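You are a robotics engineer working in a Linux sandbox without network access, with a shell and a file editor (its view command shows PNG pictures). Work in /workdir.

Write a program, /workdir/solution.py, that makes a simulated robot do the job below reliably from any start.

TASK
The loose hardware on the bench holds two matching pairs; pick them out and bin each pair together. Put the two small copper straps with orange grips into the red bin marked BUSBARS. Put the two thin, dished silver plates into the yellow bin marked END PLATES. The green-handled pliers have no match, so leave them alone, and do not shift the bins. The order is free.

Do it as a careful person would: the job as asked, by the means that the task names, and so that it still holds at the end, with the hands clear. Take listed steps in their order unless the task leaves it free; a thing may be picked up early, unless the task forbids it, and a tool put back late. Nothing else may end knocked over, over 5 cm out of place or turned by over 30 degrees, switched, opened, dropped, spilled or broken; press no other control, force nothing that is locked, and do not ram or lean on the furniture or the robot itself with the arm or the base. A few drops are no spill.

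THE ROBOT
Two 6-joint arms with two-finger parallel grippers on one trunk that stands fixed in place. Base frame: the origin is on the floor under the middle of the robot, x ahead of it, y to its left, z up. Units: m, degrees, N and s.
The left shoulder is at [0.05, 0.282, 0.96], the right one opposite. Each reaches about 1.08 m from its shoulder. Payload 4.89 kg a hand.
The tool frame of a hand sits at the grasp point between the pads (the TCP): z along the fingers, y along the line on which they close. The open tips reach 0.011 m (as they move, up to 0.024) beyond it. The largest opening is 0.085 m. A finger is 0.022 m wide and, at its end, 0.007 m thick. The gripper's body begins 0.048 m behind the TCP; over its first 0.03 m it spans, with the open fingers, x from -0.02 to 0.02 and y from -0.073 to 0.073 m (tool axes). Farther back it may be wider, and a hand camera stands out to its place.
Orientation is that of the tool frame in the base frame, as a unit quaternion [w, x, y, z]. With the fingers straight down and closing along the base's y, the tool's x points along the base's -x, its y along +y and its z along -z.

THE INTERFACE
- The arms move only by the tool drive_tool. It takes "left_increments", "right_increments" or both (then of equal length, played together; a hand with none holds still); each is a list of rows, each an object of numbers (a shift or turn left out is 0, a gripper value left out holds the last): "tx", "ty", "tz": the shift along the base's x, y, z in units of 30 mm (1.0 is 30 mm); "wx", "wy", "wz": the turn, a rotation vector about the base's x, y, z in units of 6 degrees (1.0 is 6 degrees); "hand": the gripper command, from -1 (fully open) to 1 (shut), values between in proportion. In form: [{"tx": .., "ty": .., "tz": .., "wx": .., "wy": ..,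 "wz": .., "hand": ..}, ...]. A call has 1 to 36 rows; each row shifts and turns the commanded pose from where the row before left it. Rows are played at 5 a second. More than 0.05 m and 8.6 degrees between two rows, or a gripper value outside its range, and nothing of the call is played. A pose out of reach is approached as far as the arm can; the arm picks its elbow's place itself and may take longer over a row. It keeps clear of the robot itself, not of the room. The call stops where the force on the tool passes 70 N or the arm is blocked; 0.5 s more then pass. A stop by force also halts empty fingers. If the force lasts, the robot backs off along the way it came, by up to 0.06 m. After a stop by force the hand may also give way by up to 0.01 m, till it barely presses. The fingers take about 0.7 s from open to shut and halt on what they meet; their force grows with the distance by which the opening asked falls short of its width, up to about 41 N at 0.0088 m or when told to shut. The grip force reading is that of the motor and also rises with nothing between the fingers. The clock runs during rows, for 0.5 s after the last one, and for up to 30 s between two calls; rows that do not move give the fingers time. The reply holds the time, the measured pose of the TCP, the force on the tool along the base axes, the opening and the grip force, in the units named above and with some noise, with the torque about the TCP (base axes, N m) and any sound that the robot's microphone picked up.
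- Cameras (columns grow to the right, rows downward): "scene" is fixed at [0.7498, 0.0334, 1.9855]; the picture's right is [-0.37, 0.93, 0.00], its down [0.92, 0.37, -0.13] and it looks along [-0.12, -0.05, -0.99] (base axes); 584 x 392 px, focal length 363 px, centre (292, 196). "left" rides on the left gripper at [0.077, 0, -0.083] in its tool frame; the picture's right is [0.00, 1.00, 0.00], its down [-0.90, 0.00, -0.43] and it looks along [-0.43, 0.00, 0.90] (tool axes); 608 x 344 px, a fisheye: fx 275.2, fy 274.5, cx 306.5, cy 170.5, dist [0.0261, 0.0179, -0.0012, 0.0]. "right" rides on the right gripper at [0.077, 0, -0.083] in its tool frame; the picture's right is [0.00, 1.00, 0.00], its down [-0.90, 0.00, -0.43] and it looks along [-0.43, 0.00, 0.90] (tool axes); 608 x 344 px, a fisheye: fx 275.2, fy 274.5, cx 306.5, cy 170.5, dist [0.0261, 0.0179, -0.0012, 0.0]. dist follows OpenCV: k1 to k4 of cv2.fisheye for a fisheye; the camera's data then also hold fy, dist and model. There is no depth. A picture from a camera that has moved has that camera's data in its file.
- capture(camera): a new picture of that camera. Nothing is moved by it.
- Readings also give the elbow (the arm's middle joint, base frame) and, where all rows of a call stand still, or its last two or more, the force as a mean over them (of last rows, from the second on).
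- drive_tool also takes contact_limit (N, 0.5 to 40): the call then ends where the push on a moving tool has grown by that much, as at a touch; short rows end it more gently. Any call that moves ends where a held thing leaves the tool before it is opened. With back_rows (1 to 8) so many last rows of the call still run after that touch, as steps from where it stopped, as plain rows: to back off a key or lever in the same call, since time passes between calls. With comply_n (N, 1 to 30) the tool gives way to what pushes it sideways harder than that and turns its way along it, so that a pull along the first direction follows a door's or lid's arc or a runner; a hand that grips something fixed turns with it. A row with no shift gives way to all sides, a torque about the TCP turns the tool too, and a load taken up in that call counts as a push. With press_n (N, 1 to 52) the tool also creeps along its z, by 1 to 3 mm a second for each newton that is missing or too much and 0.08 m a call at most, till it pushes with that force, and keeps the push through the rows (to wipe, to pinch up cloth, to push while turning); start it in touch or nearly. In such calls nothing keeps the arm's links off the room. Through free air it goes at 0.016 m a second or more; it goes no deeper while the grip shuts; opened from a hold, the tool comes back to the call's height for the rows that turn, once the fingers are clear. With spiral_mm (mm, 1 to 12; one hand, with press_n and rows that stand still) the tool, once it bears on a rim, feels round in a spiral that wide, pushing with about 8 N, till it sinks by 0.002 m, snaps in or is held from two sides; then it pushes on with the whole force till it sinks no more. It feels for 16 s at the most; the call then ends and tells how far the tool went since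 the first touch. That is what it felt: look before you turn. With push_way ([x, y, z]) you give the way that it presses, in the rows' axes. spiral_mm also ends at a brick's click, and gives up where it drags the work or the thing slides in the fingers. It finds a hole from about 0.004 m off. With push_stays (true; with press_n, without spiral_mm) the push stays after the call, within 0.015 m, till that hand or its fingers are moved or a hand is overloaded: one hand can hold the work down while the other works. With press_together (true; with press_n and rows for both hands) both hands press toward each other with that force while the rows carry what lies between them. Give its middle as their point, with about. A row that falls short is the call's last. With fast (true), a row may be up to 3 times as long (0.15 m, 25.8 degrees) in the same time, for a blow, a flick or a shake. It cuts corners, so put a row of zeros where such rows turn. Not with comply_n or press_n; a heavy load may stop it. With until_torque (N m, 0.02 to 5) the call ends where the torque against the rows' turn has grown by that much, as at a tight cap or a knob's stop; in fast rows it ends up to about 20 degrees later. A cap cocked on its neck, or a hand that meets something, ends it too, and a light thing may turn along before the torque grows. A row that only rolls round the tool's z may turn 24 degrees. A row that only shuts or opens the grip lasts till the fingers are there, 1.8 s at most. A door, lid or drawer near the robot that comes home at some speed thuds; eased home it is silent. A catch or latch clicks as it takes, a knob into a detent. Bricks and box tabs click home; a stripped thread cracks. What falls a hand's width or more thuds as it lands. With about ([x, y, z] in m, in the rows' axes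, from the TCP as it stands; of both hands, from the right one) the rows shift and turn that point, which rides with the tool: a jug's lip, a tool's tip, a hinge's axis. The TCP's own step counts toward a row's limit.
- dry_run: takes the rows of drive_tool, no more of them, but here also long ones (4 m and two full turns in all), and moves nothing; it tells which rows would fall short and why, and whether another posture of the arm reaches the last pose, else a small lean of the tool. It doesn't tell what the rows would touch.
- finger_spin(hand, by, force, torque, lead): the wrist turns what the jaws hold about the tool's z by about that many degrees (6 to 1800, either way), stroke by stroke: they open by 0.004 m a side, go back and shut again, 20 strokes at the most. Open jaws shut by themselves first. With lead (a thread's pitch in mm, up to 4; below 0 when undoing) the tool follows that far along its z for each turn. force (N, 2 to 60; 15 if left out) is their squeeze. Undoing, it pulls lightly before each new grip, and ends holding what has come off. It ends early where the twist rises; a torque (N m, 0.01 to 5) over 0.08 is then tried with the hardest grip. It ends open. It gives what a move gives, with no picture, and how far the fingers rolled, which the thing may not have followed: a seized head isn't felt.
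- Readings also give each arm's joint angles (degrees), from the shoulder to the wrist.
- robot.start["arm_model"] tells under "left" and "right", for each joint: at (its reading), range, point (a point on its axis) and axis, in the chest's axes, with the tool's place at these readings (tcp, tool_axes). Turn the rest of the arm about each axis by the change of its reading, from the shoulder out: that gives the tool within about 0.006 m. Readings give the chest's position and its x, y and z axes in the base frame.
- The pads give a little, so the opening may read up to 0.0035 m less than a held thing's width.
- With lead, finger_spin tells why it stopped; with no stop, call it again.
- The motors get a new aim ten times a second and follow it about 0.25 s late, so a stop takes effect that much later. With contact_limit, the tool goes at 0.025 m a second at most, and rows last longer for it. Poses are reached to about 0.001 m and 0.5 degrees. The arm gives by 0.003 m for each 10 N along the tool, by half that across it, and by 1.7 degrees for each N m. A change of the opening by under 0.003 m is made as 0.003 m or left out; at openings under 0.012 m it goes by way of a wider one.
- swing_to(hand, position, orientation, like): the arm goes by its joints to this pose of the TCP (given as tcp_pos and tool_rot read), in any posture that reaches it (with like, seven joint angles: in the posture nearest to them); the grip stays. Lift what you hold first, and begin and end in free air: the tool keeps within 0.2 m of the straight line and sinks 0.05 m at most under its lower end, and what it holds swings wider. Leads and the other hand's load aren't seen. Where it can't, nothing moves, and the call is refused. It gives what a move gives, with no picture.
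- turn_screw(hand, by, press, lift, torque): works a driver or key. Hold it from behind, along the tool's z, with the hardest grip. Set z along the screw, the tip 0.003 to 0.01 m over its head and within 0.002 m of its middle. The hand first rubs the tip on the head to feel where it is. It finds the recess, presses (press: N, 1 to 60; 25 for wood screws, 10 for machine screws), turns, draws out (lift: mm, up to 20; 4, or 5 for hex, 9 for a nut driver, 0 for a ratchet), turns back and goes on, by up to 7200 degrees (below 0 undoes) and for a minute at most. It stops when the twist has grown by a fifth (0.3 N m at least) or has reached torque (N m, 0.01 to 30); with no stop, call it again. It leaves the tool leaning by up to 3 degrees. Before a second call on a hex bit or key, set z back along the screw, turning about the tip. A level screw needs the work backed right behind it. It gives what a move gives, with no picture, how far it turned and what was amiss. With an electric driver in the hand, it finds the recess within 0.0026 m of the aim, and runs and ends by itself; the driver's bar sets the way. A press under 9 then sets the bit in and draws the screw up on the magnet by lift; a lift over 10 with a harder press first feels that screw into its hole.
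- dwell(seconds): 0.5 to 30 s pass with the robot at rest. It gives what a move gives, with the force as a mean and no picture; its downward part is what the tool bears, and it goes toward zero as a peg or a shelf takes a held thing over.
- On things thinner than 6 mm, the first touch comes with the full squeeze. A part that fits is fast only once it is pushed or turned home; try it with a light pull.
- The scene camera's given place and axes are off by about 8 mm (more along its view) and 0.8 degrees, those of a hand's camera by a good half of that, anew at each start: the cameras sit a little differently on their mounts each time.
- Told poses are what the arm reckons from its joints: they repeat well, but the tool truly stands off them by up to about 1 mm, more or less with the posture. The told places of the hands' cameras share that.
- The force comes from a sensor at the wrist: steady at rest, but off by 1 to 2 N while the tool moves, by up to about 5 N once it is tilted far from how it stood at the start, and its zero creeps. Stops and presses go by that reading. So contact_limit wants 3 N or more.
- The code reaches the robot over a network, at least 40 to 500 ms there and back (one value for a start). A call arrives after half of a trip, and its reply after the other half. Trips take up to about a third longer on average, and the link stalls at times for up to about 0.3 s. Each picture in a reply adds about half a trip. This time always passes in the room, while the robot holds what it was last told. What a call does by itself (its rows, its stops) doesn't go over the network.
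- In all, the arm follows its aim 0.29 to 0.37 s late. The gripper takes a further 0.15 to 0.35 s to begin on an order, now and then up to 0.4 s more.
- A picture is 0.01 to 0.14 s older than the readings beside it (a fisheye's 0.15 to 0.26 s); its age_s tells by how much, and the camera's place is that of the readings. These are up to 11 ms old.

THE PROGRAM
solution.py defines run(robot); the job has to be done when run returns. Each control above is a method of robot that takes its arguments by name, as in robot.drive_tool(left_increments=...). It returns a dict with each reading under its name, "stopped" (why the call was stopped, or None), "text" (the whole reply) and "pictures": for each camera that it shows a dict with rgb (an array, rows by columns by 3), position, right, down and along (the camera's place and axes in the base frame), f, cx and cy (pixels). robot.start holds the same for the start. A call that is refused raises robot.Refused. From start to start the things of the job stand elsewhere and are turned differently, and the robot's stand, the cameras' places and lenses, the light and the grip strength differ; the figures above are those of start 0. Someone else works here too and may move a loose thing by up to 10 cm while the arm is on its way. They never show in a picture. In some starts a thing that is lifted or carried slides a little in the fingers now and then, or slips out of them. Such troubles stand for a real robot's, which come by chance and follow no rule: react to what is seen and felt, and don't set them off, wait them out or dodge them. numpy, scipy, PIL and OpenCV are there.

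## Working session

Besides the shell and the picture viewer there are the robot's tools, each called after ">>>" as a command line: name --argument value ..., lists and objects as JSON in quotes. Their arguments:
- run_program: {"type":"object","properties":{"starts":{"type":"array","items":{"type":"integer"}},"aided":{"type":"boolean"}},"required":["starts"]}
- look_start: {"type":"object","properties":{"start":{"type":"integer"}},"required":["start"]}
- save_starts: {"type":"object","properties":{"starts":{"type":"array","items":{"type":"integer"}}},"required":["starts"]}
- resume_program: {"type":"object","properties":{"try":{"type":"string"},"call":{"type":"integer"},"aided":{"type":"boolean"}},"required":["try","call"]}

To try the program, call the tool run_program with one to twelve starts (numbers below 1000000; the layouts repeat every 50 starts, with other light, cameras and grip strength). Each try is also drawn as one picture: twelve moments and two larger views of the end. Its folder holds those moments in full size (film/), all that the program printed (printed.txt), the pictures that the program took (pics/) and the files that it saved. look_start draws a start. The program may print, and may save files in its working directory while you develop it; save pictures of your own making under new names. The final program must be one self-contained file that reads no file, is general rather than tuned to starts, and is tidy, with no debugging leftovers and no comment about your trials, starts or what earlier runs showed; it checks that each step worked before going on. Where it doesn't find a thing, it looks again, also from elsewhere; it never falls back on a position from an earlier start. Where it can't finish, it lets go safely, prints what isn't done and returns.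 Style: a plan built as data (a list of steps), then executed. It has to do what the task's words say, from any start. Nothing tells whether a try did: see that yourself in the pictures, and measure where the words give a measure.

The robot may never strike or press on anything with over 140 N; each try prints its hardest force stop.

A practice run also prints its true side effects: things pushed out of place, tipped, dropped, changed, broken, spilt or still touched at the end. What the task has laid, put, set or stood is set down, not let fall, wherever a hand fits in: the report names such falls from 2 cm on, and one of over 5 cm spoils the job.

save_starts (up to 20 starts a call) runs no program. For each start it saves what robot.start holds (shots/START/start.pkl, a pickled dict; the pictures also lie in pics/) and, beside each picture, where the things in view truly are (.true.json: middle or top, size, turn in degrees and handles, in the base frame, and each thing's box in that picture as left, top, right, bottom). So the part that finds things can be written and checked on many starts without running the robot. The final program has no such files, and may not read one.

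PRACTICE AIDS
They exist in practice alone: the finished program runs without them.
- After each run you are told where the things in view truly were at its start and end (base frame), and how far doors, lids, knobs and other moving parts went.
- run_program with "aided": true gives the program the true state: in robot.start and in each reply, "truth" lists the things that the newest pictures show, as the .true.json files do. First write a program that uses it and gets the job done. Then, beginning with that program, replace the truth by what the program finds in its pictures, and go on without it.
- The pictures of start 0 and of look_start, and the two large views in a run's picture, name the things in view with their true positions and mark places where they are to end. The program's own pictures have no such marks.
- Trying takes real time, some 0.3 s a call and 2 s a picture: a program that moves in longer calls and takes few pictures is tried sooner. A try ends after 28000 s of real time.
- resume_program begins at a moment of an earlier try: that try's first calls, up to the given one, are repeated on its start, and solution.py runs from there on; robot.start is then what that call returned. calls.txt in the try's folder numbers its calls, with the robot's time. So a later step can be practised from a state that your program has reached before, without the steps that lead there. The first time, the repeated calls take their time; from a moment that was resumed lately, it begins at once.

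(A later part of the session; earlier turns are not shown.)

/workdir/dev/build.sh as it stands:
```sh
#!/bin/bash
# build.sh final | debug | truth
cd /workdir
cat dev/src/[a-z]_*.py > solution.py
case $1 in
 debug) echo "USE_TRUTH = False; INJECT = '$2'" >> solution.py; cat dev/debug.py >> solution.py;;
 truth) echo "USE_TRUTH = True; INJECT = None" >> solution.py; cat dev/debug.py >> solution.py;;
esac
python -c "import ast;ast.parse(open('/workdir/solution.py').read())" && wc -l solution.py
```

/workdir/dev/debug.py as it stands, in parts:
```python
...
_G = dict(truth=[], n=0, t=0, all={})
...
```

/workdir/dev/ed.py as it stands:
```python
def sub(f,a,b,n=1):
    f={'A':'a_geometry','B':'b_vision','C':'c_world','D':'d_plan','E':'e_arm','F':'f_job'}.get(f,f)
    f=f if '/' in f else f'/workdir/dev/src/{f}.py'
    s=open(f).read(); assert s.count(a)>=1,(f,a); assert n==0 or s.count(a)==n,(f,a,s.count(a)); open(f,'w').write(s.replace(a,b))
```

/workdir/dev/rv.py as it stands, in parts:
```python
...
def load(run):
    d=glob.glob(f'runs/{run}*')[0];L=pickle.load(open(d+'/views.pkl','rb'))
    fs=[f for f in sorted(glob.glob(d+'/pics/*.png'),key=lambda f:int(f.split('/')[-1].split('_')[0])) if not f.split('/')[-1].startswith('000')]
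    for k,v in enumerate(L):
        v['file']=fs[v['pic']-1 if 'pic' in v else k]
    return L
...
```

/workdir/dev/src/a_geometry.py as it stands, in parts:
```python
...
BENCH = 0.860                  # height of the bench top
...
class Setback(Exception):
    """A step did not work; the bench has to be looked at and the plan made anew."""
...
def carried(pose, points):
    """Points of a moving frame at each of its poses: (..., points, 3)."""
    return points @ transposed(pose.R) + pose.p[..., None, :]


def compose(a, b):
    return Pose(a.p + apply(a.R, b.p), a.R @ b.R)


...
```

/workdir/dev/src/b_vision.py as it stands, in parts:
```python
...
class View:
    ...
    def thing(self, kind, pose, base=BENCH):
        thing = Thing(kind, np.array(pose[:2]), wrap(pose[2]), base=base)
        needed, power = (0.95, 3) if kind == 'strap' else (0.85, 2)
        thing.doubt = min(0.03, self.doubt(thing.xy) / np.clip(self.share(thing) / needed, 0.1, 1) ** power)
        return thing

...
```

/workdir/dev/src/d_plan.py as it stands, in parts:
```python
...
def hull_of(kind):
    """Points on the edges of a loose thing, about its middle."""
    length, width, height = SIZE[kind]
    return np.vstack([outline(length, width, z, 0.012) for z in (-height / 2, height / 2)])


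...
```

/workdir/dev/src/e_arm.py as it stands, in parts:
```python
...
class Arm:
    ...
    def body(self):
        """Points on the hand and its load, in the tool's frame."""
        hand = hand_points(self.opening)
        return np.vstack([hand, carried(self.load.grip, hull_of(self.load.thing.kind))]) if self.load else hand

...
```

```bash
cd /workdir; sed -n 1440,1968p solution.py | head -c 29500
```

```text
        """Drives through the poses and returns why it stopped early, if it did."""
        hand = {} if opening is None else {'hand': hand_command(opening)}
        for first in range(0, len(poses.p), MOST_ROWS):
            some = one(poses, np.s_[first:first + MOST_ROWS])
            stopped = self.play([{**row, **hand} for row in self.rows_to(some)], **options)
            if not stopped and not is_near(one(some, -1), self.pose, 0.012, 4):
                self.wait()
                stopped = None if is_near(one(some, -1), self.pose, 0.012, 4) else FELL_SHORT
            self.aim = self.pose
            self.check_load(stopped)
            if stopped:
                return stopped
        return None

    def go(self, goal, step, opening=None, **options):
        """Goes straight toward the goal and returns why it stopped early, if it did."""
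        for _ in range(3):
            distance, angle = gap_between(self.aim, goal)
            count = int(max(distance / step, angle / min(7, 400 * step))) + 1
            stopped = self.follow(between(self.aim, goal, count), opening, **options)
            if LOST_TOUCH not in (stopped or ''):
                break
        return stopped

    def move(self, goal, step=0.035, limit=None, opening=None):
        """Goes straight to the goal. With a limit, it stops at a touch and says whether there was one."""
        stopped = self.go(goal, step, opening, **({'contact_limit': limit} if limit else {}))
        if stopped == FELL_SHORT or stopped and not limit:
            raise Setback(f'the {self.side} arm did not get to its aim')
        return bool(stopped)

    def approach(self, goal, limit=5):
        """Goes gently to a goal that should be free."""
        if self.move(goal, 0.01, limit):
            raise Setback(f'the {self.side} hand met something unexpected')

    def touch(self, expected, early, late, limit=3):
        """Feels straight down for a touch near the expected pose; returns how much higher it came."""
        if not self.move(shifted(expected, -late * UP), 0.002, limit):
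            raise Setback(f'the {self.side} hand found nothing where it should have touched')
        higher = self.pose.p[2] - expected.p[2]
        if higher > early:
            raise Setback(f'the {self.side} hand touched something too early')
        return higher

    def drag(self, poses, force):
        """Follows a few poses at the height at which the fingertips press with this force."""
        poses = Pose(np.column_stack([poses.p[:, :2], np.full(len(poses.p), self.aim.p[2])]), poses.R)
        self.play([{'tx': 0.0}] * 3 + self.rows_to(poses), press_n=force)
        self.aim = self.pose

    def grip(self, opening):
        if abs(opening - self.opening) > 0.002:
            self.play([{'hand': hand_command(opening)}])

    def take(self, thing, grip, source, *widths):
        """Shuts the fingers on the thing, which has to prove one of these widths."""
        before = self.opening
        self.grip(0)
        closed = self.opening
        if all(abs(closed - width) > 0.004 for width in widths):
            self.grip(before)
            raise Setback(f'the fingers closed to {closed * 1000:.0f} mm, not on the {thing.kind}')
        self.load = Load(thing, grip, closed, source)

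    def release(self, opening):
        self.load = None
        self.grip(opening)

    def check_load(self, stopped):
        if self.load and (self.opening < self.load.width / 2 or LOST_TOUCH in (stopped or '')):
            self.wait()
            if self.opening < self.load.width / 2:
                load, self.load = self.load, None
                raise Slip(load.thing)

    def wait(self):
        self.read(self.robot.dwell(seconds=0.5))

    def withdraw(self):
        while self.way_back:
            self.go(self.way_back[0], 0.02)
            self.way_back.pop(0)

    def body(self):
        """Points on the hand and its load, in the tool's frame."""
        hand = hand_points(self.opening)
        return np.vstack([hand, carried(self.load.grip, hull_of(self.load.thing.kind))]) if self.load else hand

    def calibrate(self, picture):
        """Keeps the mount error of the picture in which the open pads stood out best."""
        if self.opening > OPEN - 0.001:
            mount, score = fit_mount(picture, self.pose)
            if score > self.mount_score:
                self.mount, self.mount_score = mount, score

    def view(self):
        """What the hand's camera shows, apart from the hand and its load."""
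        self.wait()
        picture = self.robot.capture(camera=self.side)['pictures'][self.side]
        self.calibrate(picture)
        finger = finger_points(self.opening)
        tip = finger[:, 2] - tip_reach(self.opening)
        parts = [part * [1, s, 1] for part in (finger[tip > -0.039], finger[tip < -0.03]) for s in (1, -1)]
        parts.append(grid([-0.02, 0.02], [-0.05, 0, 0.05], [-0.048, -0.07]))
        if self.load:
            parts.append(carried(self.load.grip, hull_of(self.load.thing.kind) * [1.15, 1.3, 1.5]))
        return View(picture, self.mount, [carried(self.pose, part) for part in parts])


# ---------------------------------------------------------------- the job

Step = namedtuple('Step', 'action thing')
ROUNDS = 20
TRUSTED = 0.0055               # doubt up to which a thing needs no closer look
PRESS = 12                     # force with which the fingertips slide a plate
STRETCH = 10                   # rows of a slide between two looks


def park_pose(side):
    return Pose(np.array([0.35, -0.58 * SIGN[side], 1.22]), DOWN)


def has_moved(thing, earlier, distance, angle):
    period = 180 if thing.kind in BIN_FOR else 360
    return norm(thing.xy - earlier.xy) > distance or abs(wrap(thing.yaw - earlier.yaw, period)) > angle


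def correction(thing, earlier):
    """The motion that takes a thing from where it was believed to be to where it is."""
    R = turn('z', wrap(thing.yaw - earlier.yaw, 180))
    return Pose(thing.point([0, 0, 0]) - R @ earlier.point([0, 0, 0]), R)


def put(thing, middle):
    """Notes that a thing should now lie at this pose."""
    thing.xy, thing.yaw, thing.doubt = middle.p[:2], heading(middle.R[:, 0]), 0.01


def required(plan, what):
    if not plan:
        raise Setback(f'found no way to {what}')
    return plan


class Job:
    """Looks at the bench, makes a list of steps and works through it, until nothing is left to do."""

    def __init__(self, robot):
        self.robot = robot
        self.arms = {side: Arm(robot, side) for side in SIGN}
        self.world = World()
        self.setbacks = Counter()
        self.hard_to_see = set()

    # -------- moving

    def joints(self):
        return {side: arm.joints for side, arm in self.arms.items()}

    def holder(self):
        return next((arm for arm in self.arms.values() if arm.load), None)

    def travel(self, arm, goal):
        arm.withdraw()
        if is_near(arm.pose, goal, 0.02, 7):
            if not is_near(arm.pose, goal, 0.002, 1):
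                arm.move(goal)
            return
        trip = self.world, arm.side, arm.pose, goal, arm.body()
        ways = itertools.chain(plan_carry(*trip, arm.load.thing, arm.load.grip) if arm.load else [],
                               plan_route(*trip, arm.load and arm.load.thing))
        for poses in (thinned(way, 0.03, 6) for way in itertools.islice(ways, 8)):
            if arm.can_follow(poses):
                arm.follow(poses)
                arm.wait()
                if not is_near(arm.pose, goal, 0.012, 4):
                    break
                return
        self.world.dead_ends.append((arm.side, goal))
        raise Setback(f'found no free way for the {arm.side} arm')

    def park(self, arm):
        self.travel(arm, park_pose(arm.side))
        arm.grip(OPEN)

    def park_both(self):
        for arm in self.arms.values():
            self.park(arm)

    def reach(self, side, pose, opening=OPEN):
        """Brings an empty hand to a pose in free air, with the other arm out of the way."""
        self.park(self.arms[other(side)])
        arm = self.arms[side]
        arm.withdraw()
        arm.grip(opening)
        self.travel(arm, pose)
        return arm

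    # -------- looking

    def look(self, arm):
        return self.world.learn(arm.view())

    def viewpoint(self, points, avoid):
        return best_of(plan_viewpoint(self.world, side, points, self.joints(), hand_points(OPEN), avoid)
                       for side in SIGN)

    def look_at(self, points, avoid=()):
        """Looks at the points with whichever hand does it best; returns the things seen."""
        viewpoint = self.viewpoint(points, avoid)
        return self.look(self.reach(viewpoint.side, viewpoint.pose)) if viewpoint else {}

    def inspect(self, thing):
        """Looks closely at a thing and, if it is not there, around it from two other places."""
        length, width, height = SIZE[thing.kind]
        tried = []
        for margin in (0.04, 0.2, 0.2):
            seen = self.look_at(thing.point(outline(length + margin, width + margin, height, 0.04)), tried)
            if thing in seen and thing.doubt < (TRUSTED if margin < 0.1 else 2 * TRUSTED):
                return True
            tried += [carried(arm.pose, CAMERA[None])[0] for arm in self.arms.values()]
        self.world.refute(thing)
        return False

    def find_again(self, thing):
        if not self.inspect(thing):
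            raise Setback(f'the {thing.kind} is not where it was')

    def confirm(self, arm, thing, distance, angle):
        """Whether the hand's camera shows the thing where it was believed to be."""
        earlier = replace(thing)
        sighting = self.look(arm).get(thing)
        if has_moved(thing, earlier, distance, angle):
            return False
        if sighting and not has_moved(sighting, earlier, distance, angle) or (thing, distance) in self.hard_to_see:
            return True
        self.find_again(thing)
        if not has_moved(thing, earlier, distance, angle):
            self.hard_to_see.add((thing, distance))
        return False

    def survey(self):
        """An overview, a close look at all that is uncertain, and a search for whatever is missing."""
        world = self.world
        self.park_both()
        world.learn(View(self.robot.capture(camera='scene')['pictures']['scene']))
        patches = [(depth, y) for depth in (0.12, 0.38) for y in (0, 0.3, -0.3, 0.6, -0.6)]
        looked = set()
        while True:
            unsure = [thing for thing in world.things if thing.doubt > TRUSTED and thing not in looked
                      and not world.is_binned(thing)]
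            if unsure:
                looked.add(unsure[0])
                self.inspect(unsure[0])
            elif world.missing() and patches:
                self.look_at(Thing('patch', world.spots(*patches.pop(0)), 0).point(outline(0.26, 0.34, 0, 0.05)))
            else:
                break
        for kind, colour in BIN_FOR.items():
            if world.bin(colour) and len(world.of_kind(kind)) < PAIR:
                view = self.view_into(world.bin(colour))
                if len(world.of_kind(kind)) < PAIR:
                    world.things += find_fallen(view, kind, world.bin(colour), world.binned(kind))

    def view_into(self, thing, avoid=()):
        """A view from above of a bin, or of a thing in it."""
        points = thing.point(outline(*np.add(SIZE[thing.kind][:2], 0.03), 0.05, 0.04))
        viewpoint = required(self.viewpoint(points, avoid), 'see into the bin')
        view = self.reach(viewpoint.side, viewpoint.pose).view()
        self.world.learn(view)
        return view

    # -------- straps

    def pick(self, strap):
        for _ in range(5):
            pick = required(plan_pick(self.world, strap, self.joints()), 'grasp a strap')
            arm, planned = self.reach(pick.side, pick.hover), replace(strap)
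            if not self.confirm(arm, strap, 0.005, 4):
                continue
            hover, pose = (compose(correction(strap, planned), pose) for pose in (pick.hover, pick.pose))
            grip = compose(inverted(pose), frame_of(strap))
            arm.move(hover, opening=pick.opening)
            arm.way_back = [hover]
            arm.approach(pose)
            if self.confirm(arm, strap, 0.01, 12):
                arm.take(strap, grip, pick, pick.width, SIZE['strap'][2])
                arm.way_back = [hover_over(self.world, arm.side, pose, arm.body(), strap, 0.035) or hover]
                arm.withdraw()
                return
        raise Setback('the strap does not stay in one place')

    def set_down(self, strap, aside=False):
        """Sets the held strap into its bin, or aside on the bench if only the other arm gets it there."""
        arm = self.holder()
        bin_ = None if aside or arm.load.source.relay else self.world.bin(BIN_FOR['strap'])
        for _ in range(3):
            place = required(plan_place(self.world, arm.side, strap, arm.load.grip, arm.load.width, bin_,
                                        self.joints()), 'set the strap down')
            self.travel(arm, place.hover)
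            planned = bin_ and replace(bin_)
            self.look(arm)
            if not bin_ or not has_moved(bin_, planned, 0.005, 3):
                break
        else:
            raise Setback('the red bin does not stay in one place')
        arm.way_back = [place.hover]
        arm.approach(backed(place.pose, 0.015))
        if not arm.move(place.pose, 0.002, 3):
            arm.move(shifted(place.pose, -0.008 * UP), 0.002, 3)
        strap.xy, strap.yaw, strap.doubt, strap.base = astuple(place.thing)[1:]
        arm.release(arm.load.width + RELEASE)
        arm.withdraw()

    # -------- plates

    def slide(self, plate):
        """Slides the plate to the edge, anew if need be, until it lies right for a pinch."""
        world, surveyed = self.world, False
        for attempt in range(12):
            slide = required(plan_fetch(world, plate, self.joints(), 1 + attempt / 4), 'get a plate to the edge')
            if isinstance(slide, Pinch):
                return
            planned = {thing: replace(thing) for thing in world.things}
            if not surveyed:
                surveyed = True
                self.look_at(carried(one(slide.path, np.s_[::8]), outline(0.16, 0.2, 0, 0.1)).reshape(-1, 3))
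                if any(thing not in planned or has_moved(thing, planned[thing], 0.008, 6) for thing in world.things):
                    continue
            arm = self.reach(slide.side, slide.hover)
            if not self.confirm(arm, plate, 0.007, 5) or has_moved(plate, planned[plate], 0.008, 5):
                continue
            pose = compose(correction(plate, planned[plate]), slide.pose)
            arm.move(shifted(pose, (slide.hover.p - pose.p)[2] * UP), opening=SLIDE_OPENING)
            arm.way_back = [arm.pose]
            arm.approach(shifted(pose, 0.014 * UP))
            if self.confirm(arm, plate, 0.009, 8):
                arm.touch(pose, 0.005, 0.005, 4)
                self.drag(arm, plate, thinned(slide.path, 0.008, 3))
                arm.withdraw()
                arm.grip(OPEN)
                self.confirm(arm, plate, 0.03, 30)
        raise Setback('the plate does not come to lie at the edge')

    def drag(self, arm, plate, poses):
        """Draws the plate along under the fingertips, stretch by stretch, while it keeps up with them."""
        seat, done = compose(inverted(arm.pose), frame_of(plate)), 0
        while done < len(poses.p):
            stretch = one(poses, np.s_[done:done + STRETCH])
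            arm.drag(stretch, PRESS)
            arm.way_back = [shifted(arm.pose, height * UP) for height in (0.015, 0.12)]
            distance, angle = gap_between(stretch, arm.pose)
            done += np.argmin(distance + angle / 400) + 1
            put(plate, compose(arm.pose, seat))
            expected = replace(plate)
            if plate not in self.look(arm) or has_moved(plate, expected, 0.009, 9):
                return

    def pinch(self, plate):
        for _ in range(3):
            pinch = required(plan_pinch(self.world, plate, plan_holds(self.world, plate)), 'pinch a plate')
            arm, planned = self.reach(pinch.side, pinch.way_in[0], PINCH_OPENING), replace(plate)
            if self.confirm(arm, plate, 0.015, 10):
                break
            self.find_again(plate)
        else:
            raise Setback('the plate does not stay in one place')
        plate.xy, plate.yaw = planned.xy, planned.yaw
        _, above, start = pinch.way_in
        arm.move(above)
        arm.way_back = [above]
        arm.approach(start, 8)
        arm.way_back = [start, above]
        arm.approach(pinch.pose)
        arm.take(plate, pinch.grip, pinch, SIZE['plate'][2])
        arm.way_back = list(pinch.way_up)
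        arm.withdraw()

    def perch(self, plate, pinch):
        """Sets the held plate down at the edge, by the reverse of a pinch."""
        arm = self.holder()
        self.travel(arm, pinch.way_up[1])
        arm.way_back = pinch.way_up[1:]
        arm.approach(pinch.way_up[0], 4)
        arm.touch(pinch.pose, 0.012, 0.008)
        put(plate, compose(arm.pose, arm.load.grip))
        arm.release(PINCH_OPENING)
        arm.way_back = pinch.way_in[:0:-1]
        arm.withdraw()

    def lay(self, plate):
        """Stands the held plate on the bin's floor by an end wall, then lowers it on the opened hand."""
        arm, world = self.holder(), self.world
        bin_, grip = world.bin(BIN_FOR['plate']), arm.load.grip
        if arm.load.source.perch:
            return self.perch(plate, arm.load.source.perch)
        for _ in range(3):
            lay = required(plan_lay(world, arm.side, plate, grip), 'lay the plate into its bin')
            above, entered = entry_poses(world, bin_, lay, grip)
            self.travel(arm, above)
            planned = replace(bin_)
            self.look(arm)
            if not has_moved(bin_, planned, 0.005, 3):
                break
        else:
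            raise Setback('the yellow bin does not stay in one place')
        above, entered = entry_poses(world, bin_, lay, grip)
        arm.move(above)
        arm.way_back = [above]
        arm.approach(shifted(entered, 0.025 * UP), 4)
        longer = arm.touch(entered, 0.025, 0.012) / np.sin(np.radians(ENTRY_PITCH))
        grip = shifted(grip, longer * grip.R[:, 0])
        along = wall_distance(lay.way) - 0.005
        floor = floor_under(world, bin_.point([lay.way * along, lay.across, 0]))
        foot = foot_frame(bin_, lay.way, lay.across, along, floor)
        stood = standing(foot, STAND_PITCH, grip)
        arm.way_back = [shifted(entered, 0.03 * UP), above]
        arm.move(shifted(arm.pose, 0.008 * UP))
        arm.approach(shifted(stood, 0.008 * UP), 4)
        foot = shifted(foot, arm.touch(stood, 0.012, 0.012) * UP)
        lying = bin_.point([lay.way * (along - SIZE['plate'][0] / 2), lay.across, floor])
        plate.xy, plate.yaw, plate.doubt, plate.base = lying[:2], bin_.yaw, 0.01, lying[2]
        arm.release(0.02)
        for stage in lay.stages:
            arm.way_back = way_out(arm.pose)
            arm.move(propping(foot, grip, *stage), 0.005, opening=stage[2])
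        clear, *arm.way_back = way_out(arm.pose)
        arm.move(clear, 0.004)
        arm.withdraw()

    # -------- the plan and its execution

    def check(self, thing):
        """Looks whether the thing lies where it was put: in its bin, or on the bench for the other arm."""
        if not self.world.is_binned(thing):
            return self.find_again(thing)
        tried = []
        for _ in range(3):
            view = self.view_into(thing, tried)
            if lies_in_bin(view, thing):
                return
            tried.append(view.eye)
        self.world.refute(thing)
        raise Setback(f'the {thing.kind} is not to be seen in its bin')

    def make_plan(self):
        """The steps for all that is left: straps first, as they clear the bench for sliding the plates."""
        world = self.world
        actions = {'strap': (self.pick, self.set_down, self.check),
                   'plate': (self.slide, self.pinch, self.lay, self.check)}
        things = [thing for kind, colour in BIN_FOR.items() if world.bin(colour) for thing in world.unsorted(kind)]

        def order(thing):
            if thing.kind == 'strap':
                return self.setbacks[thing] // 2, 0, world.depth(thing.xy)
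            fetch = len(things) == PAIR and plan_fetch(world, thing, self.joints())
            return self.setbacks[thing] // 2, 1, fetch.cost if fetch else 100 - thing.xy[1]

        return [Step(action, thing) for thing in sorted(things, key=order) for action in actions[thing.kind]]

    def let_go(self):
        """Gets both hands into free air, with whatever they hold set back on the bench."""
        for arm in self.arms.values():
            arm.withdraw()
        arm = self.holder()
        if not arm:
            return
        self.setbacks[arm] += 1
        if self.setbacks[arm] > 2:
            self.lower_away(arm)
        elif arm.load.thing.kind == 'strap':
            self.set_down(arm.load.thing, aside=True)
        else:
            self.perch(arm.load.thing, arm.load.source)
        self.setbacks[arm] = 0

    def lower_away(self, arm):
        """The last way to let go: feels straight down and opens the fingers where the thing comes to rest."""
        start, load = arm.pose, arm.load
        height = carried(start, arm.body())[:, 2].min() - BENCH
        arm.way_back = [start]
        arm.touch(shifted(start, -height * UP), height, 0.012)
        put(load.thing, compose(arm.pose, load.grip))
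        arm.release(load.width + RELEASE)
        arm.way_back = [backed(arm.pose, 0.04), backed(start, 0.04)]
        arm.withdraw()

    def execute(self, plan):
        """Works through the steps, until a thing has only been handed on toward its bin."""
        for step in plan:
            try:
                step.action(step.thing)
            except Setback:
                self.setbacks[step.thing] += 1
                for thing in self.world.unsorted(step.thing.kind):
                    thing.doubt = max(thing.doubt, 0.01)
                raise
            if step.action == self.check and not self.world.is_binned(step.thing):
                self.setbacks[step.thing] += 1
                return

    def work(self):
        for rounds_left in range(ROUNDS, -2, -1):
            try:
                self.let_go()
                self.survey()
                plan = self.make_plan() if rounds_left > 0 else []
                if not plan:
                    self.park_both()
                    break
                self.execute(plan)
            except Setback as setback:
                print(f'Looking again: {setback}.')
                if isinstance(setback, Slip):
                    self.world.things.remove(setback.thing)
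                    self.world.has_fallen |= setback.thing.kind == 'strap'

    def report(self):
        for kind, colour in BIN_FOR.items():
            count = min(PAIR, len(self.world.binned(kind)))
            verdict = 'Done' if count == PAIR and not self.world.unsorted(kind) else 'NOT DONE'
            print(f'{verdict}: {count} of {PAIR} {kind}s were seen in the {colour} bin.')


def run(robot):
    job = Job(robot)
    job.work()
    job.report()
```

```bash
cd /workdir; cat dev/debug.py
```

```text
# ======================= development wrapper =======================
import pickle, time, traceback
np.set_printoptions(suppress=True, precision=3, linewidth=200)
_G = dict(truth=[], n=0, t=0, all={})
def _conv(ts):
    L = []
    for t in ts:
        if 'yaw' not in t: continue
        k = {'copper busbar': 'strap', 'pliers': 'pliers', 'end plate': 'plate', 'parts bin': 'bin'}.get(t['name'], t['name'])
        L.append((k, np.array(t['centre']), t['yaw'] - (90 if k == 'bin' else 0), t.get('tilt', 0)))
    return L
class _Robot:
    def __init__(s, r): s.r = r; s.start = r.start; s.Refused = r.Refused
    def __getattr__(s, name):
        def call(**kw):
            rep = getattr(s.r, name)(**kw); _G['n'] += 1
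            if 't' in rep: _G['t'] = rep['t']
            if name == 'capture':
                _G['truth'] = rep.get('truth', []); _G['cam'] = kw['camera']; _G['pic'] = _G.get('pic', 0) + 1
            if rep.get('stopped'): print('      [%d] stop: %s' % (_G['n'], rep['stopped'].replace('the force on the tool changed by as much as was asked', 'TOUCH').split(';')[0][:110]))
            if name == 'dry_run' and 'fall short' in rep['text']: print('      [%d] dry: %s' % (_G['n'], rep['text'][:200]))
            return rep
        return call
_View_init = View.__init__
def _vi(self, picture, mount=None, hidden=()):
    _View_init(self, picture, mount, hidden)
    self.dbg = dict(picture={k: v for k, v in picture.items() if k != 'rgb'}, mount=mount, hidden=hidden, truth=_G['truth'], call=_G['n'], pic=_G['pic'], cam=_G['cam'])
View.__init__ = _vi
_learn = World.learn
_LOG = []
def _dl(self, view):
    job = _G['job']; arm = job.arms.get(view.dbg['cam'])
    view.dbg.update(edge=self.edge, joint=self.joint, edges=list(self.edges), joints=list(self.joints), things=[astuple(t) for t in self.things], stage=_G.get('stage'),
                    tool=arm and tuple(arm.pose), opening=arm and arm.opening, load=arm and arm.load and (arm.load.thing.kind, tuple(arm.load.grip)))
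    _LOG.append(view.dbg)
    T = _conv(_G['truth']); t0 = time.process_time()
    if USE_TRUTH and view.calibrated and T:
        if view.upright and view.eye[2] > BENCH + 0.2: self.learn_bench(view)
        seen = {}; held = arm.load and carried(arm.pose, arm.load.grip.p[None])[0]
        for kind in SIZE:
            F = []
            for k, c, yaw, tilt in T:
                if k == 'bin' and kind in ('red', 'yellow'):
                    o = self.bin(kind)
                    if o is None or norm(o.xy - c[:2]) > 0.11: continue
                elif k != kind: continue
                if abs(c[2] - BENCH) > 0.04 and k != 'bin': continue
                inb = k != 'bin' and self.bin_at(c[:2])
                if k == 'plate' and inb: continue
                F.append(Thing(kind, c[:2].copy(), yaw, 0.003, BENCH + (BIN_FLOOR if inb else 0)))
            seen |= self.merge(view, F, 0.14)
    else:
        seen = _learn(self, view)
    out = []
    for t in seen.values():
        c = [x for x in T if x[0] == (t.kind if t.kind not in ('red', 'yellow') else 'bin')]
        c = min(c, key=lambda x: norm(x[1][:2] - t.xy), default=None)
        if c is not None and norm(c[1][:2] - t.xy) < 0.08:
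            e = (t.xy - c[1][:2]) * 1000
            if USE_TRUTH and view.calibrated and t is not _G.get('thing'): continue
            out.append('%s(%.3f,%.3f,%.0f e%.0f,%.0f,%.0f d%.1f)' % (t.kind, *t.xy, t.yaw, *e, wrap(t.yaw - c[2], 180 if t.kind in BIN_FOR else 360), t.doubt * 1000))
        else: out.append('%s(%.3f,%.3f,%.0f %sd%.1f)' % (t.kind, *t.xy, t.yaw, 'NOTRUTH ' if T else '', t.doubt * 1000))
    if view.dbg['cam'] == 'scene' and _G['n'] > 20: out = out[:0] + ['(%d things)' % len(self.things)]
    print('    [%d] look %s h%.2f e%.3f/%.3f j%.3f %s cpu%.1f' % (_G['n'], view.dbg['cam'], view.eye[2] - BENCH, *self.edge[:2], self.joint or 0, ' '.join(out), time.process_time() - t0))
    if arm and arm.load and T:
        want = compose(arm.pose, arm.load.grip); c = [x for x in T if x[0] == arm.load.thing.kind]
        c = min(c, key=lambda x: norm(x[1] - want.p), default=None)
        if c is not None: print('        in hand: off (tool axes, mm)', ((c[1] - want.p) @ arm.pose.R * 1000).round(1), 'yaw', c[2], 'want %.0f' % heading(want.R[:, 0]), 'tilt', c[3], 'want %.0f' % np.degrees(np.arccos(abs(want.R[2, 2]))))
    return seen
World.learn = _dl
def _trace(cls, name):
    f = getattr(cls, name)
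    def g(self, *a, **k):
        th = a[0] if a and isinstance(a[0], Thing) else None
        print('[%d] t=%.0f %s %s' % (_G['n'], _G['t'], name, '%s %s %.0f' % (th.kind, th.xy, th.yaw) if th else ''))
        _G['stage'] = name; _G['thing'] = th
        return f(self, *a, **k)
    setattr(cls, name, g)
for _n in 'survey pick set_down slide pinch lay check inspect perch'.split(): _trace(Job, _n)
def _timed(name, show):
    f = globals()[name]
    def g(*a, **k):
        t0 = time.process_time(); r = f(*a, **k)
        print('    %s %s cpu%.1f' % (name, show(r) if r else r, time.process_time() - t0)); return r
    globals()[name] = g
_lean = lambda p: np.degrees(np.arccos(np.clip(-p.R[2, 2], -1, 1)))
_timed('plan_pick', lambda r: '%s cost %.2f w %.3f op %.3f lean %.0f relay %s' % (r.side, r.cost, r.width, r.opening, _lean(r.pose), r.relay))
_timed('plan_slide', lambda r: '%s cost %.2f len %.2f to %s turn %.0f' % (r.side, r.cost, norm(np.diff(r.path.p, axis=0)).sum(), r.path.p[-1, :2], heading((r.path.R[-1] @ r.path.R[0].T)[:, 0])))
_timed('plan_pinch', lambda r: '%s cost %.2f psi %.0f from %s grip %s' % (r.side, r.cost, heading(r.pose.R[:, 2]), r.way_in[2].p - r.pose.p, r.grip.p) + (' RELAY %s' % r.perch.pose.p if r.perch else ''))
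_touch = Arm.touch
def _dt(self, *a, **k):
    try: r = _touch(self, *a, **k)
    finally: print('    [%d] touch %.1f mm' % (_G['n'], (self.pose.p[2] - a[0].p[2]) * 1000))
    return r
Arm.touch = _dt
_take = Arm.take
def _dk(self, *a):
    try: _take(self, *a)
    finally: print('    [%d] take opening %.4f' % (_G['n'], self.opening))
Arm.take = _dk
_ji = Job.__init__
def _dj(self, robot): _ji(self, robot); _G['job'] = self
Job.__init__ = _dj
_run = run
def run(robot):
    try: _run(_Robot(robot))
    except Exception: traceback.print_exc(file=__import__('sys').stdout)
    print('end t=%.0f calls %d pics %d cpu %.0f' % (_G['t'], _G['n'], _G.get('pic', 0), time.process_time()))
    pickle.dump(_LOG, open('views.pkl', 'wb'))
import builtins as _b
_OUT = []
def print(*a, **k):
    s = ' '.join(map(str, a)); _OUT.append(s)
    if s.startswith(('Looking', 'Done', 'NOT', 'end')): _b.print(s)
    if s.startswith('end'): open('log.txt', 'w').write('\n'.join(_OUT) + '\n')

# drop tests: the harness opens the jaws once during a carry
if INJECT:
    _follow = Arm.follow
    def _fi(self, poses, opening=None, **options):
        kind, mode = INJECT.split('-')[:2]
        if self.load and self.load.thing.kind == kind and len(poses.p) > 14 and not options and _G['stage'] in ('lay', 'set_down'):
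            rng = _G.setdefault('rng', np.random.default_rng(int(abs(self.robot.start['pictures']['scene']['position'][0]) * 1e6) + len(INJECT)))
            _G.setdefault('nth', int(rng.integers(2))); _G['carries'] = _G.get('carries', -1) + 1
            if _G['carries'] == _G['nth'] and mode == 'onplate':
                w = _G['job'].world; m = compose(self.pose, self.load.grip)
                p = min(w.unsorted('plate'), key=lambda p: norm(p.xy - m.p[:2]))
                to = p.point([rng.uniform(-0.08, 0.08), rng.uniform(-0.06, 0.06), 0.05])
                print('Looking: INJECT onto plate at', p.local(to))
                goal = shifted(self.pose, to - m.p)
                _follow(self, between(self.pose, goal, 14)); self.wait()
                self.play([{'hand': hand_command(self.opening + 0.008)}])
                self.wait(); self.play([{'hand': 1.0}]); self.check_load('left the tool')
            elif _G['carries'] == _G['nth']:
                m = compose(poses, self.load.grip); tilt = np.degrees(np.arccos(np.clip(np.abs(m.R[:, 2, 2]), 0, 1)))
                ok = np.flatnonzero(tilt > 30 if mode == 'tilt' else m.p[:, 2] > BENCH + 0.12 if mode == 'high' else tilt < 30)
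                k = max(1, int(rng.choice(ok)) if len(ok) else len(tilt) // 2)
                _follow(self, one(poses, np.s_[:k]))
                print('Looking: INJECT carry %d row %d/%d at %s tilt %.0f' % (_G['nth'], k, len(tilt), m.p[k - 1], tilt[k - 1]))
                w = self.opening
                if kind == 'plate' and tilt[k - 1] < 30:
                    self.play([{'hand': hand_command(0.05)}])
                else:
                    self.play([{'hand': hand_command(w + 0.008)}])
                self.wait(); self.play([{'hand': 1.0}]); self.check_load('left the tool')
                return _follow(self, one(poses, np.s_[k:]))
        return _follow(self, poses, opening, **options)
    Arm.follow = _fi
```

```bash
cd /workdir; dev/build.sh debug
```

```text
2119 solution.py
```

```bash
cd /workdir; cat >> dev/debug.py <<'EOF'

# last-resort test: the first set-downs of one kind are made to fail
if INJECT and INJECT.startswith('stuck'):
    def _failing(name, key):
        f = getattr(Job, name)
        def g(self, *a, **k):
            _G[key] = _G.get(key, 0) + 1
            if _G[key] <= 3: raise Setback('INJECT ' + name)
            return f(self, *a, **k)
        setattr(Job, name, g)
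    _failing('set_down', 'fs'); _failing('lay', 'fp'); _failing('perch', 'fp')
EOF
dev/build.sh debug stuck-both
```

```text
2130 solution.py
```

>>> run_program --starts '[81,103,72]' --aided true

```text
start 81: the program ran to its end; ended at 440 s after 195 calls; force stops 0; side effects: endplate is still touched; picture: runs/037_start81/film.png
truly, at the start (base frame, m): copper busbar middle [0.52, 0.134, 0.867], turned -101.0 degrees; parts bin middle [0.827, -0.117, 0.922], turned -72.0 degrees; copper busbar middle [0.563, -0.24, 0.867], turned -10.0 degrees; end plate middle [0.587, -0.018, 0.863], turned 44.0 degrees; parts bin middle [0.82, -0.313, 0.922], turned -90.0 degrees; end plate middle [0.587, -0.382, 0.863], turned -26.0 degrees
truly, at the end (base frame, m): copper busbar middle [0.809, -0.14, 0.871], turned -71.0 degrees; parts bin middle [0.827, -0.117, 0.922], turned -72.0 degrees; copper busbar middle [0.869, -0.094, 0.871], turned -111.0 degrees; end plate middle [0.554, 0.119, 0.915], turned 25.0 degrees; parts bin middle [0.82, -0.313, 0.922], turned -90.0 degrees; end plate middle [0.587, -0.382, 0.863], turned -26.0 degrees; pliers middle [0.621, 0.249, 0.868], turned 0.0 degrees
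truly, parts that move: tester start button slides from 0 (shut) to 5 (open) mm: -0 at the start, -0 to -0 on the way, -0 at the end; tester mode dial turns from 0 (shut) to 100 (open) degrees: 0 at the start, 0 to 0 on the way, 0 at the end; tester power switch turns from 0 (shut) to 90 (open) degrees: 0 at the start, 0 to 0 on the way, 0 at the end; press screw handwheel turns from 0 (shut) to 1800 (open) degrees: 0 at the start, 0 to 0 on the way, 0 at the end; tester probe lid turns from 0 (shut) to 108 (open) degrees: 108 at the start, 108 to 108 on the way, 108 at the end; reader trigger button slides from 0 (shut) to 5 (open) mm: -0 at the start, -0 to -0 on the way, -0 at the end
Looking again: INJECT set_down.
Looking again: INJECT set_down.
Looking again: INJECT set_down.
Looking again: INJECT lay.
Looking again: INJECT perch.
Looking again: INJECT perch.
Looking again: the right hand found nothing where it should have touched.
Looking again: the right hand found nothing where it should have touched.
Looking again: the right hand found nothing where it should have touched.
Looking again: the right hand found nothing where it should have touched.
Looking again: the right hand found nothing where it should have touched.
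Looking again: the right hand found nothing where it should have touched.
Looking again: the right hand found nothing where it should have touched.
Looking again: the right hand found nothing where it should have touched.
Looking again: the right hand found nothing where it should have touched.
Looking again: the right hand found nothing where it should have touched.
Looking again: the right hand found nothing where it should have touched.
Looking again: the right hand found nothing where it should have touched.
Looking again: the right hand found nothing where it should have touched.
Looking again: the right hand found nothing where it should have touched.
Looking again: the right hand found nothing where it should have touched.
Looking again: the right hand found nothing where it should have touched.
Done: 2 of 2 straps were seen in the red bin.
NOT DONE: 0 of 2 plates were seen in the yellow bin.
end t=440 calls 195 pics 25 cpu 64

start 103: the program ran to its end; ended at 709 s after 358 calls; force stops 0; side effects: endplate is still touched; picture: runs/037_start103/film.png
truly, at the start (base frame, m): copper busbar middle [0.569, 0.14, 0.867], turned 122.0 degrees; parts bin middle [0.816, -0.072, 0.922], turned -11.0 degrees; copper busbar middle [0.52, -0.443, 0.867], turned 63.0 degrees; end plate middle [0.577, -0.097, 0.863], turned 36.0 degrees; parts bin middle [0.82, -0.305, 0.922], turned -90.0 degrees; end plate middle [0.638, -0.532, 0.863], turned 110.0 degrees
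truly, at the end (base frame, m): copper busbar middle [0.807, -0.047, 0.871], turned -11.0 degrees; parts bin middle [0.816, -0.072, 0.923], turned -11.0 degrees; copper busbar middle [0.798, -0.098, 0.871], turned 169.0 degrees; end plate middle [0.55, 0.119, 0.913], turned 25.0 degrees; parts bin middle [0.82, -0.305, 0.922], turned -90.0 degrees; end plate middle [0.638, -0.532, 0.863], turned 110.0 degrees; pliers middle [0.621, 0.257, 0.868], turned 0.0 degrees
truly, parts that move: tester mode dial turns from 0 (shut) to 100 (open) degrees: 0 at the start, 0 to 0 on the way, 0 at the end; tester start button slides from 0 (shut) to 5 (open) mm: -0 at the start, -0 to -0 on the way, -0 at the end; tester power switch turns from 0 (shut) to 90 (open) degrees: 0 at the start, 0 to 0 on the way, 0 at the end; press screw handwheel turns from 0 (shut) to 1800 (open) degrees: 0 at the start, 0 to 0 on the way, 0 at the end; press jaw slides from 0 (shut) to 20 (open) mm: 0 at the start, 0 to 0 on the way, 0 at the end; tester probe lid turns from 0 (shut) to 108 (open) degrees: 108 at the start, 108 to 108 on the way, 108 at the end; reader trigger button slides from 0 (shut) to 5 (open) mm: -0 at the start, -0 to -0 on the way, -0 at the end
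Looking again: INJECT set_down.
Looking again: INJECT set_down.
Looking again: INJECT set_down.
Looking again: the strap slipped out of the fingers.
Looking again: the strap slipped out of the fingers.
Looking again: the strap slipped out of the fingers.
Looking again: the strap slipped out of the fingers.
Looking again: the strap slipped out of the fingers.
Looking again: the strap slipped out of the fingers.
Looking again: INJECT lay.
Looking again: INJECT perch.
Looking again: INJECT perch.
Looking again: the right hand found nothing where it should have touched.
Looking again: the right hand found nothing where it should have touched.
Looking again: the right hand found nothing where it should have touched.
Looking again: the right hand found nothing where it should have touched.
Looking again: the right hand found nothing where it should have touched.
Looking again: the right hand found nothing where it should have touched.
Looking again: the right hand found nothing where it should have touched.
Looking again: the right hand found nothing where it should have touched.
Looking again: the right hand found nothing where it should have touched.
Looking again: the right hand found nothing where it should have touched.
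Done: 2 of 2 straps were seen in the red bin.
NOT DONE: 0 of 2 plates were seen in the yellow bin.
end t=709 calls 358 pics 54 cpu 122

start 72: the program ran to its end; ended at 416 s after 216 calls; force stops 0; side effects: endplate is still touched; picture: runs/037_start72/film.png
truly, at the start (base frame, m): copper busbar middle [0.752, 0.368, 0.867], turned 31.0 degrees; parts bin middle [0.87, 0.2, 0.922], turned -90.0 degrees; copper busbar middle [0.613, -0.139, 0.867], turned -145.0 degrees; end plate middle [0.63, 0.214, 0.863], turned -104.0 degrees; parts bin middle [0.833, -0.041, 0.922], turned -15.0 degrees; end plate middle [0.701, -0.235, 0.863], turned -179.0 degrees
truly, at the end (base frame, m): copper busbar middle [0.919, 0.187, 0.871], turned 89.0 degrees; parts bin middle [0.87, 0.2, 0.922], turned -90.0 degrees; copper busbar middle [0.844, 0.216, 0.871], turned -90.0 degrees; end plate middle [0.606, 0.179, 0.911], turned -150.0 degrees; parts bin middle [0.833, -0.041, 0.922], turned -15.0 degrees; end plate middle [0.701, -0.235, 0.863], turned -179.0 degrees; pliers middle [0.671, 0.462, 0.868], turned 0.0 degrees
truly, parts that move: tester probe lid turns from 0 (shut) to 108 (open) degrees: 108 at the start, 108 to 108 on the way, 108 at the end; tester power switch turns from 0 (shut) to 90 (open) degrees: 0 at the start, 0 to 0 on the way, 0 at the end; tester mode dial turns from 0 (shut) to 100 (open) degrees: 0 at the start, 0 to 0 on the way, 0 at the end; tester start button slides from 0 (shut) to 5 (open) mm: -0 at the start, -0 to -0 on the way, -0 at the end
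Looking again: INJECT set_down.
Looking again: INJECT set_down.
Looking again: INJECT set_down.
Looking again: INJECT lay.
Looking again: INJECT perch.
Looking again: INJECT perch.
Looking again: the right hand found nothing where it should have touched.
Looking again: the right hand found nothing where it should have touched.
Looking again: the right hand found nothing where it should have touched.
Looking again: the right hand found nothing where it should have touched.
Looking again: the right hand found nothing where it should have touched.
Looking again: the right hand found nothing where it should have touched.
Looking again: the right hand found nothing where it should have touched.
Looking again: the right hand found nothing where it should have touched.
Looking again: the right hand found nothing where it should have touched.
Looking again: the right hand found nothing where it should have touched.
Looking again: the right hand found nothing where it should have touched.
Looking again: the right hand found nothing where it should have touched.
Looking again: the right hand found nothing where it should have touched.
Looking again: the right hand found nothing where it should have touched.
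Looking again: the right hand found nothing where it should have touched.
Looking again: the right hand found nothing where it should have touched.
Done: 2 of 2 straps were seen in the red bin.
NOT DONE: 0 of 2 plates were seen in the yellow bin.
end t=416 calls 216 pics 32 cpu 70
```

```bash
cd /workdir; grep -v "^    \[.*look" runs/037_start103/log.txt | cut -c1-200 | head -120
```

```text
[0] t=0 survey 
[7] t=10 inspect red [ 0.812 -0.069] -101
[12] t=21 inspect strap [0.561 0.149] 118
[17] t=28 inspect strap [ 0.507 -0.445] 63
[22] t=37 inspect plate [ 0.568 -0.092] 36
[27] t=44 inspect pliers [0.616 0.275] 0
[32] t=50 pick strap [ 0.517 -0.442] 63
    plan_pick right cost 1.73 w 0.025 op 0.049 lean 0 relay False cpu1.1
    [42] take opening 0.0248
Looking again: INJECT set_down.
Looking again: INJECT set_down.
Looking again: INJECT set_down.
      [44] stop: stopped in row 21 (right hand): TOUCH
    [44] touch -0.2 mm
[47] t=81 survey 
[52] t=89 inspect strap [0.568 0.139] 122
[57] t=100 inspect strap [ 0.52 -0.44] 62
[65] t=114 pick strap [ 0.516 -0.442] 62
    plan_pick right cost 1.69 w 0.025 op 0.049 lean 0 relay False cpu2.5
    [75] take opening 0.0248
[76] t=135 set_down strap [ 0.518 -0.444] 62
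      [78] stop: stopped in row 10 (right hand): the held thing left the tool
Looking again: the strap slipped out of the fingers.
[79] t=140 survey 
[84] t=147 inspect strap [0.569 0.139] 121
[89] t=158 inspect strap [ 0.578 -0.255] 72
[94] t=165 pick strap [0.569 0.14 ] 121
    plan_pick right cost 1.75 w 0.025 op 0.049 lean 0 relay False cpu3.1
    [108] take opening 0.0248
[109] t=201 set_down strap [0.57 0.14] 123
      [111] stop: stopped in row 6 (right hand): the held thing left the tool
Looking again: the strap slipped out of the fingers.
[112] t=204 survey 
[117] t=214 inspect strap [ 0.587 -0.257] 73
[122] t=223 inspect strap [0.635 0.114] 121
[127] t=231 pick strap [ 0.585 -0.257] 74
    plan_pick right cost 1.78 w 0.025 op 0.049 lean 0 relay False cpu3.9
    [137] take opening 0.0248
[138] t=256 set_down strap [ 0.588 -0.253] 75
        in hand: off (tool axes, mm) [-3.1  0.2 -0.5] yaw 169.0 want 169 tilt 0 want 0
[148] t=281 check strap [ 0.795 -0.098] 169
[154] t=286 pick strap [0.639 0.107] 121
    plan_pick right cost 1.93 w 0.025 op 0.049 lean 0 relay False cpu3.6
    [164] take opening 0.0252
[165] t=309 set_down strap [0.64 0.11] 122
      [167] stop: stopped in row 7 (right hand): the held thing left the tool
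Looking again: the strap slipped out of the fingers.
[168] t=312 survey 
[173] t=322 inspect strap [0.64  0.104] 135
[178] t=333 pick strap [0.645 0.097] 131
    plan_pick right cost 2.14 w 0.025 op 0.049 lean 0 relay False cpu4.4
    [191] take opening 0.0252
[192] t=367 set_down strap [0.648 0.096] 132
      [194] stop: stopped in row 8 (right hand): the held thing left the tool
Looking again: the strap slipped out of the fingers.
[195] t=371 survey 
[200] t=382 inspect strap [0.644 0.084] 101
[205] t=392 pick strap [0.651 0.077] 101
    plan_pick right cost 2.06 w 0.025 op 0.049 lean 0 relay False cpu4.6
    [218] take opening 0.0248
[219] t=427 set_down strap [0.651 0.076] 101
      [221] stop: stopped in row 1 (right hand): the held thing left the tool
Looking again: the strap slipped out of the fingers.
[222] t=429 survey 
[227] t=439 inspect strap [0.645 0.083] 101
[232] t=449 pick strap [0.65  0.077] 101
    plan_pick right cost 2.06 w 0.025 op 0.049 lean 0 relay False cpu3.8
    [245] take opening 0.0248
[246] t=483 set_down strap [0.651 0.076] 101
      [248] stop: stopped in row 1 (right hand): the held thing left the tool
Looking again: the strap slipped out of the fingers.
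[249] t=486 survey 
[254] t=496 inspect strap [0.648 0.08 ] 110
[259] t=506 pick strap [0.654 0.073] 112
    plan_pick right cost 2.09 w 0.025 op 0.049 lean 0 relay False cpu4.1
    plan_pick right cost 1.90 w 0.025 op 0.049 lean 0 relay False cpu3.1
    [275] take opening 0.0248
[276] t=546 set_down strap [0.655 0.073] 111
        in hand: off (tool axes, mm) [-0.4  0.6 -0.6] yaw -11.0 want -11 tilt 5 want 5
[286] t=570 check strap [ 0.805 -0.047] -11
[292] t=578 slide plate [ 0.577 -0.094] 36
    plan_pinch None cpu0.2
    plan_slide right cost 2.88 len 0.24 to [0.521 0.12 ] turn -11 cpu1.5
      [313] stop: stopped in row 10 (right hand): TOUCH
    [313] touch -0.2 mm
    plan_pinch right cost 1.26 psi 25 from [0.   0.09 0.  ] grip [ 0.    -0.     0.075] cpu0.6
[327] t=651 pinch plate [0.521 0.121] 25
    plan_pinch right cost 1.26 psi 25 from [0.   0.09 0.  ] grip [ 0.    -0.     0.075] cpu0.5
    [337] take opening 0.0061
Looking again: INJECT lay.
Looking again: INJECT perch.
Looking again: INJECT perch.
    [340] touch -12.0 mm
Looking again: the right hand found nothing where it should have touched.
    [342] touch -11.8 mm
Looking again: the right hand found nothing where it should have touched.
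    [344] touch -12.2 mm
Looking again: the right hand found nothing where it should have touched.
    [346] touch -11.8 mm
Looking again: the right hand found nothing where it should have touched.
    [348] touch -12.6 mm
Looking again: the right hand found nothing where it should have touched.
    [350] touch -12.2 mm
Looking again: the right hand found nothing where it should have touched.
    [352] touch -11.2 mm
Looking again: the right hand found nothing where it should have touched.
    [354] touch -11.6 mm
Looking again: the right hand found nothing where it should have touched.
    [356] touch -11.7 mm
Looking again: the right hand found nothing where it should have touched.
    [358] touch -12.0 mm
Looking again: the right hand found nothing where it should have touched.
Done: 2 of 2 straps were seen in the red bin.
NOT DONE: 0 of 2 plates were seen in the yellow bin.
end t=709 calls 358 pics 54 cpu 122
```

```bash
cd /workdir; cut -c1-220 runs/037_start103/printed.txt | head -40; ls runs/037_start103; sed -n 1,140p runs/037_start103/calls.txt | cut -c1-160
```

```text
Looking again: INJECT set_down.
Looking again: INJECT set_down.
Looking again: INJECT set_down.
Looking again: the strap slipped out of the fingers.
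Looking again: the strap slipped out of the fingers.
Looking again: the strap slipped out of the fingers.
Looking again: the strap slipped out of the fingers.
Looking again: the strap slipped out of the fingers.
Looking again: the strap slipped out of the fingers.
Looking again: INJECT lay.
Looking again: INJECT perch.
Looking again: INJECT perch.
Looking again: the right hand found nothing where it should have touched.
Looking again: the right hand found nothing where it should have touched.
Looking again: the right hand found nothing where it should have touched.
Looking again: the right hand found nothing where it should have touched.
Looking again: the right hand found nothing where it should have touched.
Looking again: the right hand found nothing where it should have touched.
Looking again: the right hand found nothing where it should have touched.
Looking again: the right hand found nothing where it should have touched.
Looking again: the right hand found nothing where it should have touched.
Looking again: the right hand found nothing where it should have touched.
Done: 2 of 2 straps were seen in the red bin.
NOT DONE: 0 of 2 plates were seen in the yellow bin.
end t=709 calls 358 pics 54 cpu 122
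calls.txt
film
film.png
log.txt
pics
printed.txt
solution.py
views.pkl
1 0.8 s dry_run
2 3.4 s drive_tool
3 4.5 s dwell
4 4.6 s dry_run
5 9.3 s drive_tool
6 10.4 s dwell
7 10.5 s capture
8 12.7 s dry_run
9 18.4 s drive_tool
10 19.5 s dwell
11 20.6 s dwell
12 20.7 s capture
13 22.3 s dry_run
14 25.6 s drive_tool
15 26.7 s dwell
16 27.8 s dwell
17 27.9 s capture
18 29.2 s dry_run
19 35.2 s drive_tool
20 36.3 s dwell
21 37.4 s dwell
22 37.5 s capture
23 38.3 s dry_run
24 41.6 s drive_tool
25 42.7 s dwell
26 43.8 s dwell
27 43.9 s capture
28 44.9 s dry_run
29 48.1 s drive_tool
30 49.2 s dwell
31 50.3 s dwell
32 50.4 s capture
33 52.3 s dry_run
34 58.2 s drive_tool
35 59.3 s dwell
36 60.4 s dwell
37 60.5 s capture
38 63.1 s drive_tool
39 67.9 s drive_tool
40 69.0 s dwell
41 69.1 s capture
42 71.6 s drive_tool
43 72.7 s drive_tool
44 77.5 s drive_tool
45 78.8 s drive_tool
46 80.1 s drive_tool
47 81.4 s drive_tool
48 81.5 s dry_run
49 86.2 s drive_tool
50 87.3 s dwell
51 89.1 s drive_tool
52 89.2 s capture
53 91.8 s dry_run
54 97.7 s drive_tool
55 98.8 s dwell
56 99.9 s dwell
57 100.0 s capture
58 101.6 s dry_run
59 107.3 s drive_tool
60 108.4 s dwell
61 108.6 s dry_run
62 111.7 s drive_tool
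63 112.8 s dwell
64 113.9 s dwell
65 114.0 s capture
66 118.2 s dry_run
67 121.1 s drive_tool
68 122.2 s dwell
69 123.3 s dwell
70 123.4 s capture
71 126.1 s drive_tool
72 130.8 s drive_tool
73 132.0 s dwell
74 132.1 s capture
75 134.0 s drive_tool
76 135.1 s drive_tool
77 136.0 s dry_run
78 138.4 s drive_tool
79 139.6 s dwell
80 139.7 s dry_run
81 144.6 s drive_tool
82 145.7 s dwell
83 147.4 s drive_tool
84 147.5 s capture
85 150.0 s dry_run
86 155.7 s drive_tool
87 156.8 s dwell
88 157.9 s dwell
89 158.0 s capture
90 159.6 s dry_run
91 162.7 s drive_tool
92 163.8 s dwell
93 164.9 s dwell
94 165.0 s capture
95 169.5 s dry_run
96 177.5 s drive_tool
97 178.4 s drive_tool
98 179.5 s dwell
99 179.6 s dry_run
100 186.5 s drive_tool
101 187.7 s dwell
102 188.8 s dwell
103 188.8 s capture
104 191.6 s drive_tool
105 196.3 s drive_tool
106 197.4 s dwell
107 197.5 s capture
108 199.4 s drive_tool
109 200.6 s drive_tool
110 201.4 s dry_run
111 203.0 s drive_tool
112 204.1 s dwell
113 204.2 s dry_run
114 211.2 s drive_tool
115 212.3 s dwell
116 214.0 s drive_tool
117 214.1 s capture
118 216.7 s dry_run
119 221.0 s drive_tool
120 222.1 s dwell
121 223.2 s dwell
122 223.3 s capture
123 224.8 s dry_run
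124 228.7 s drive_tool
125 229.8 s dwell
126 230.9 s dwell
127 231.0 s capture
128 236.5 s dry_run
129 241.2 s drive_tool
130 242.4 s dwell
131 243.5 s dwell
132 243.6 s capture
133 246.4 s drive_tool
134 251.2 s drive_tool
135 252.3 s dwell
136 252.4 s capture
137 254.3 s drive_tool
138 255.6 s drive_tool
139 256.4 s dry_run
140 263.4 s drive_tool
```

```bash
cd /workdir; cat dev/ed.py; PYTHONPATH=dev python - <<'EOF'
from ed import sub
sub('F', "height = carried(start, arm.body())[:, 2].min() - BENCH", "height = carried(compose(start, load.grip), hull_of(load.thing.kind))[:, 2].min() - BENCH")
sub('F', "ROUNDS = 20", "ROUNDS = 30")
EOF
dev/build.sh debug stuck-both
```

```text
def sub(f,a,b,n=1):
    f={'A':'a_geometry','B':'b_vision','C':'c_world','D':'d_plan','E':'e_arm','F':'f_job'}.get(f,f)
    f=f if '/' in f else f'/workdir/dev/src/{f}.py'
    s=open(f).read(); assert s.count(a)>=1,(f,a); assert n==0 or s.count(a)==n,(f,a,s.count(a)); open(f,'w').write(s.replace(a,b))
2130 solution.py
```

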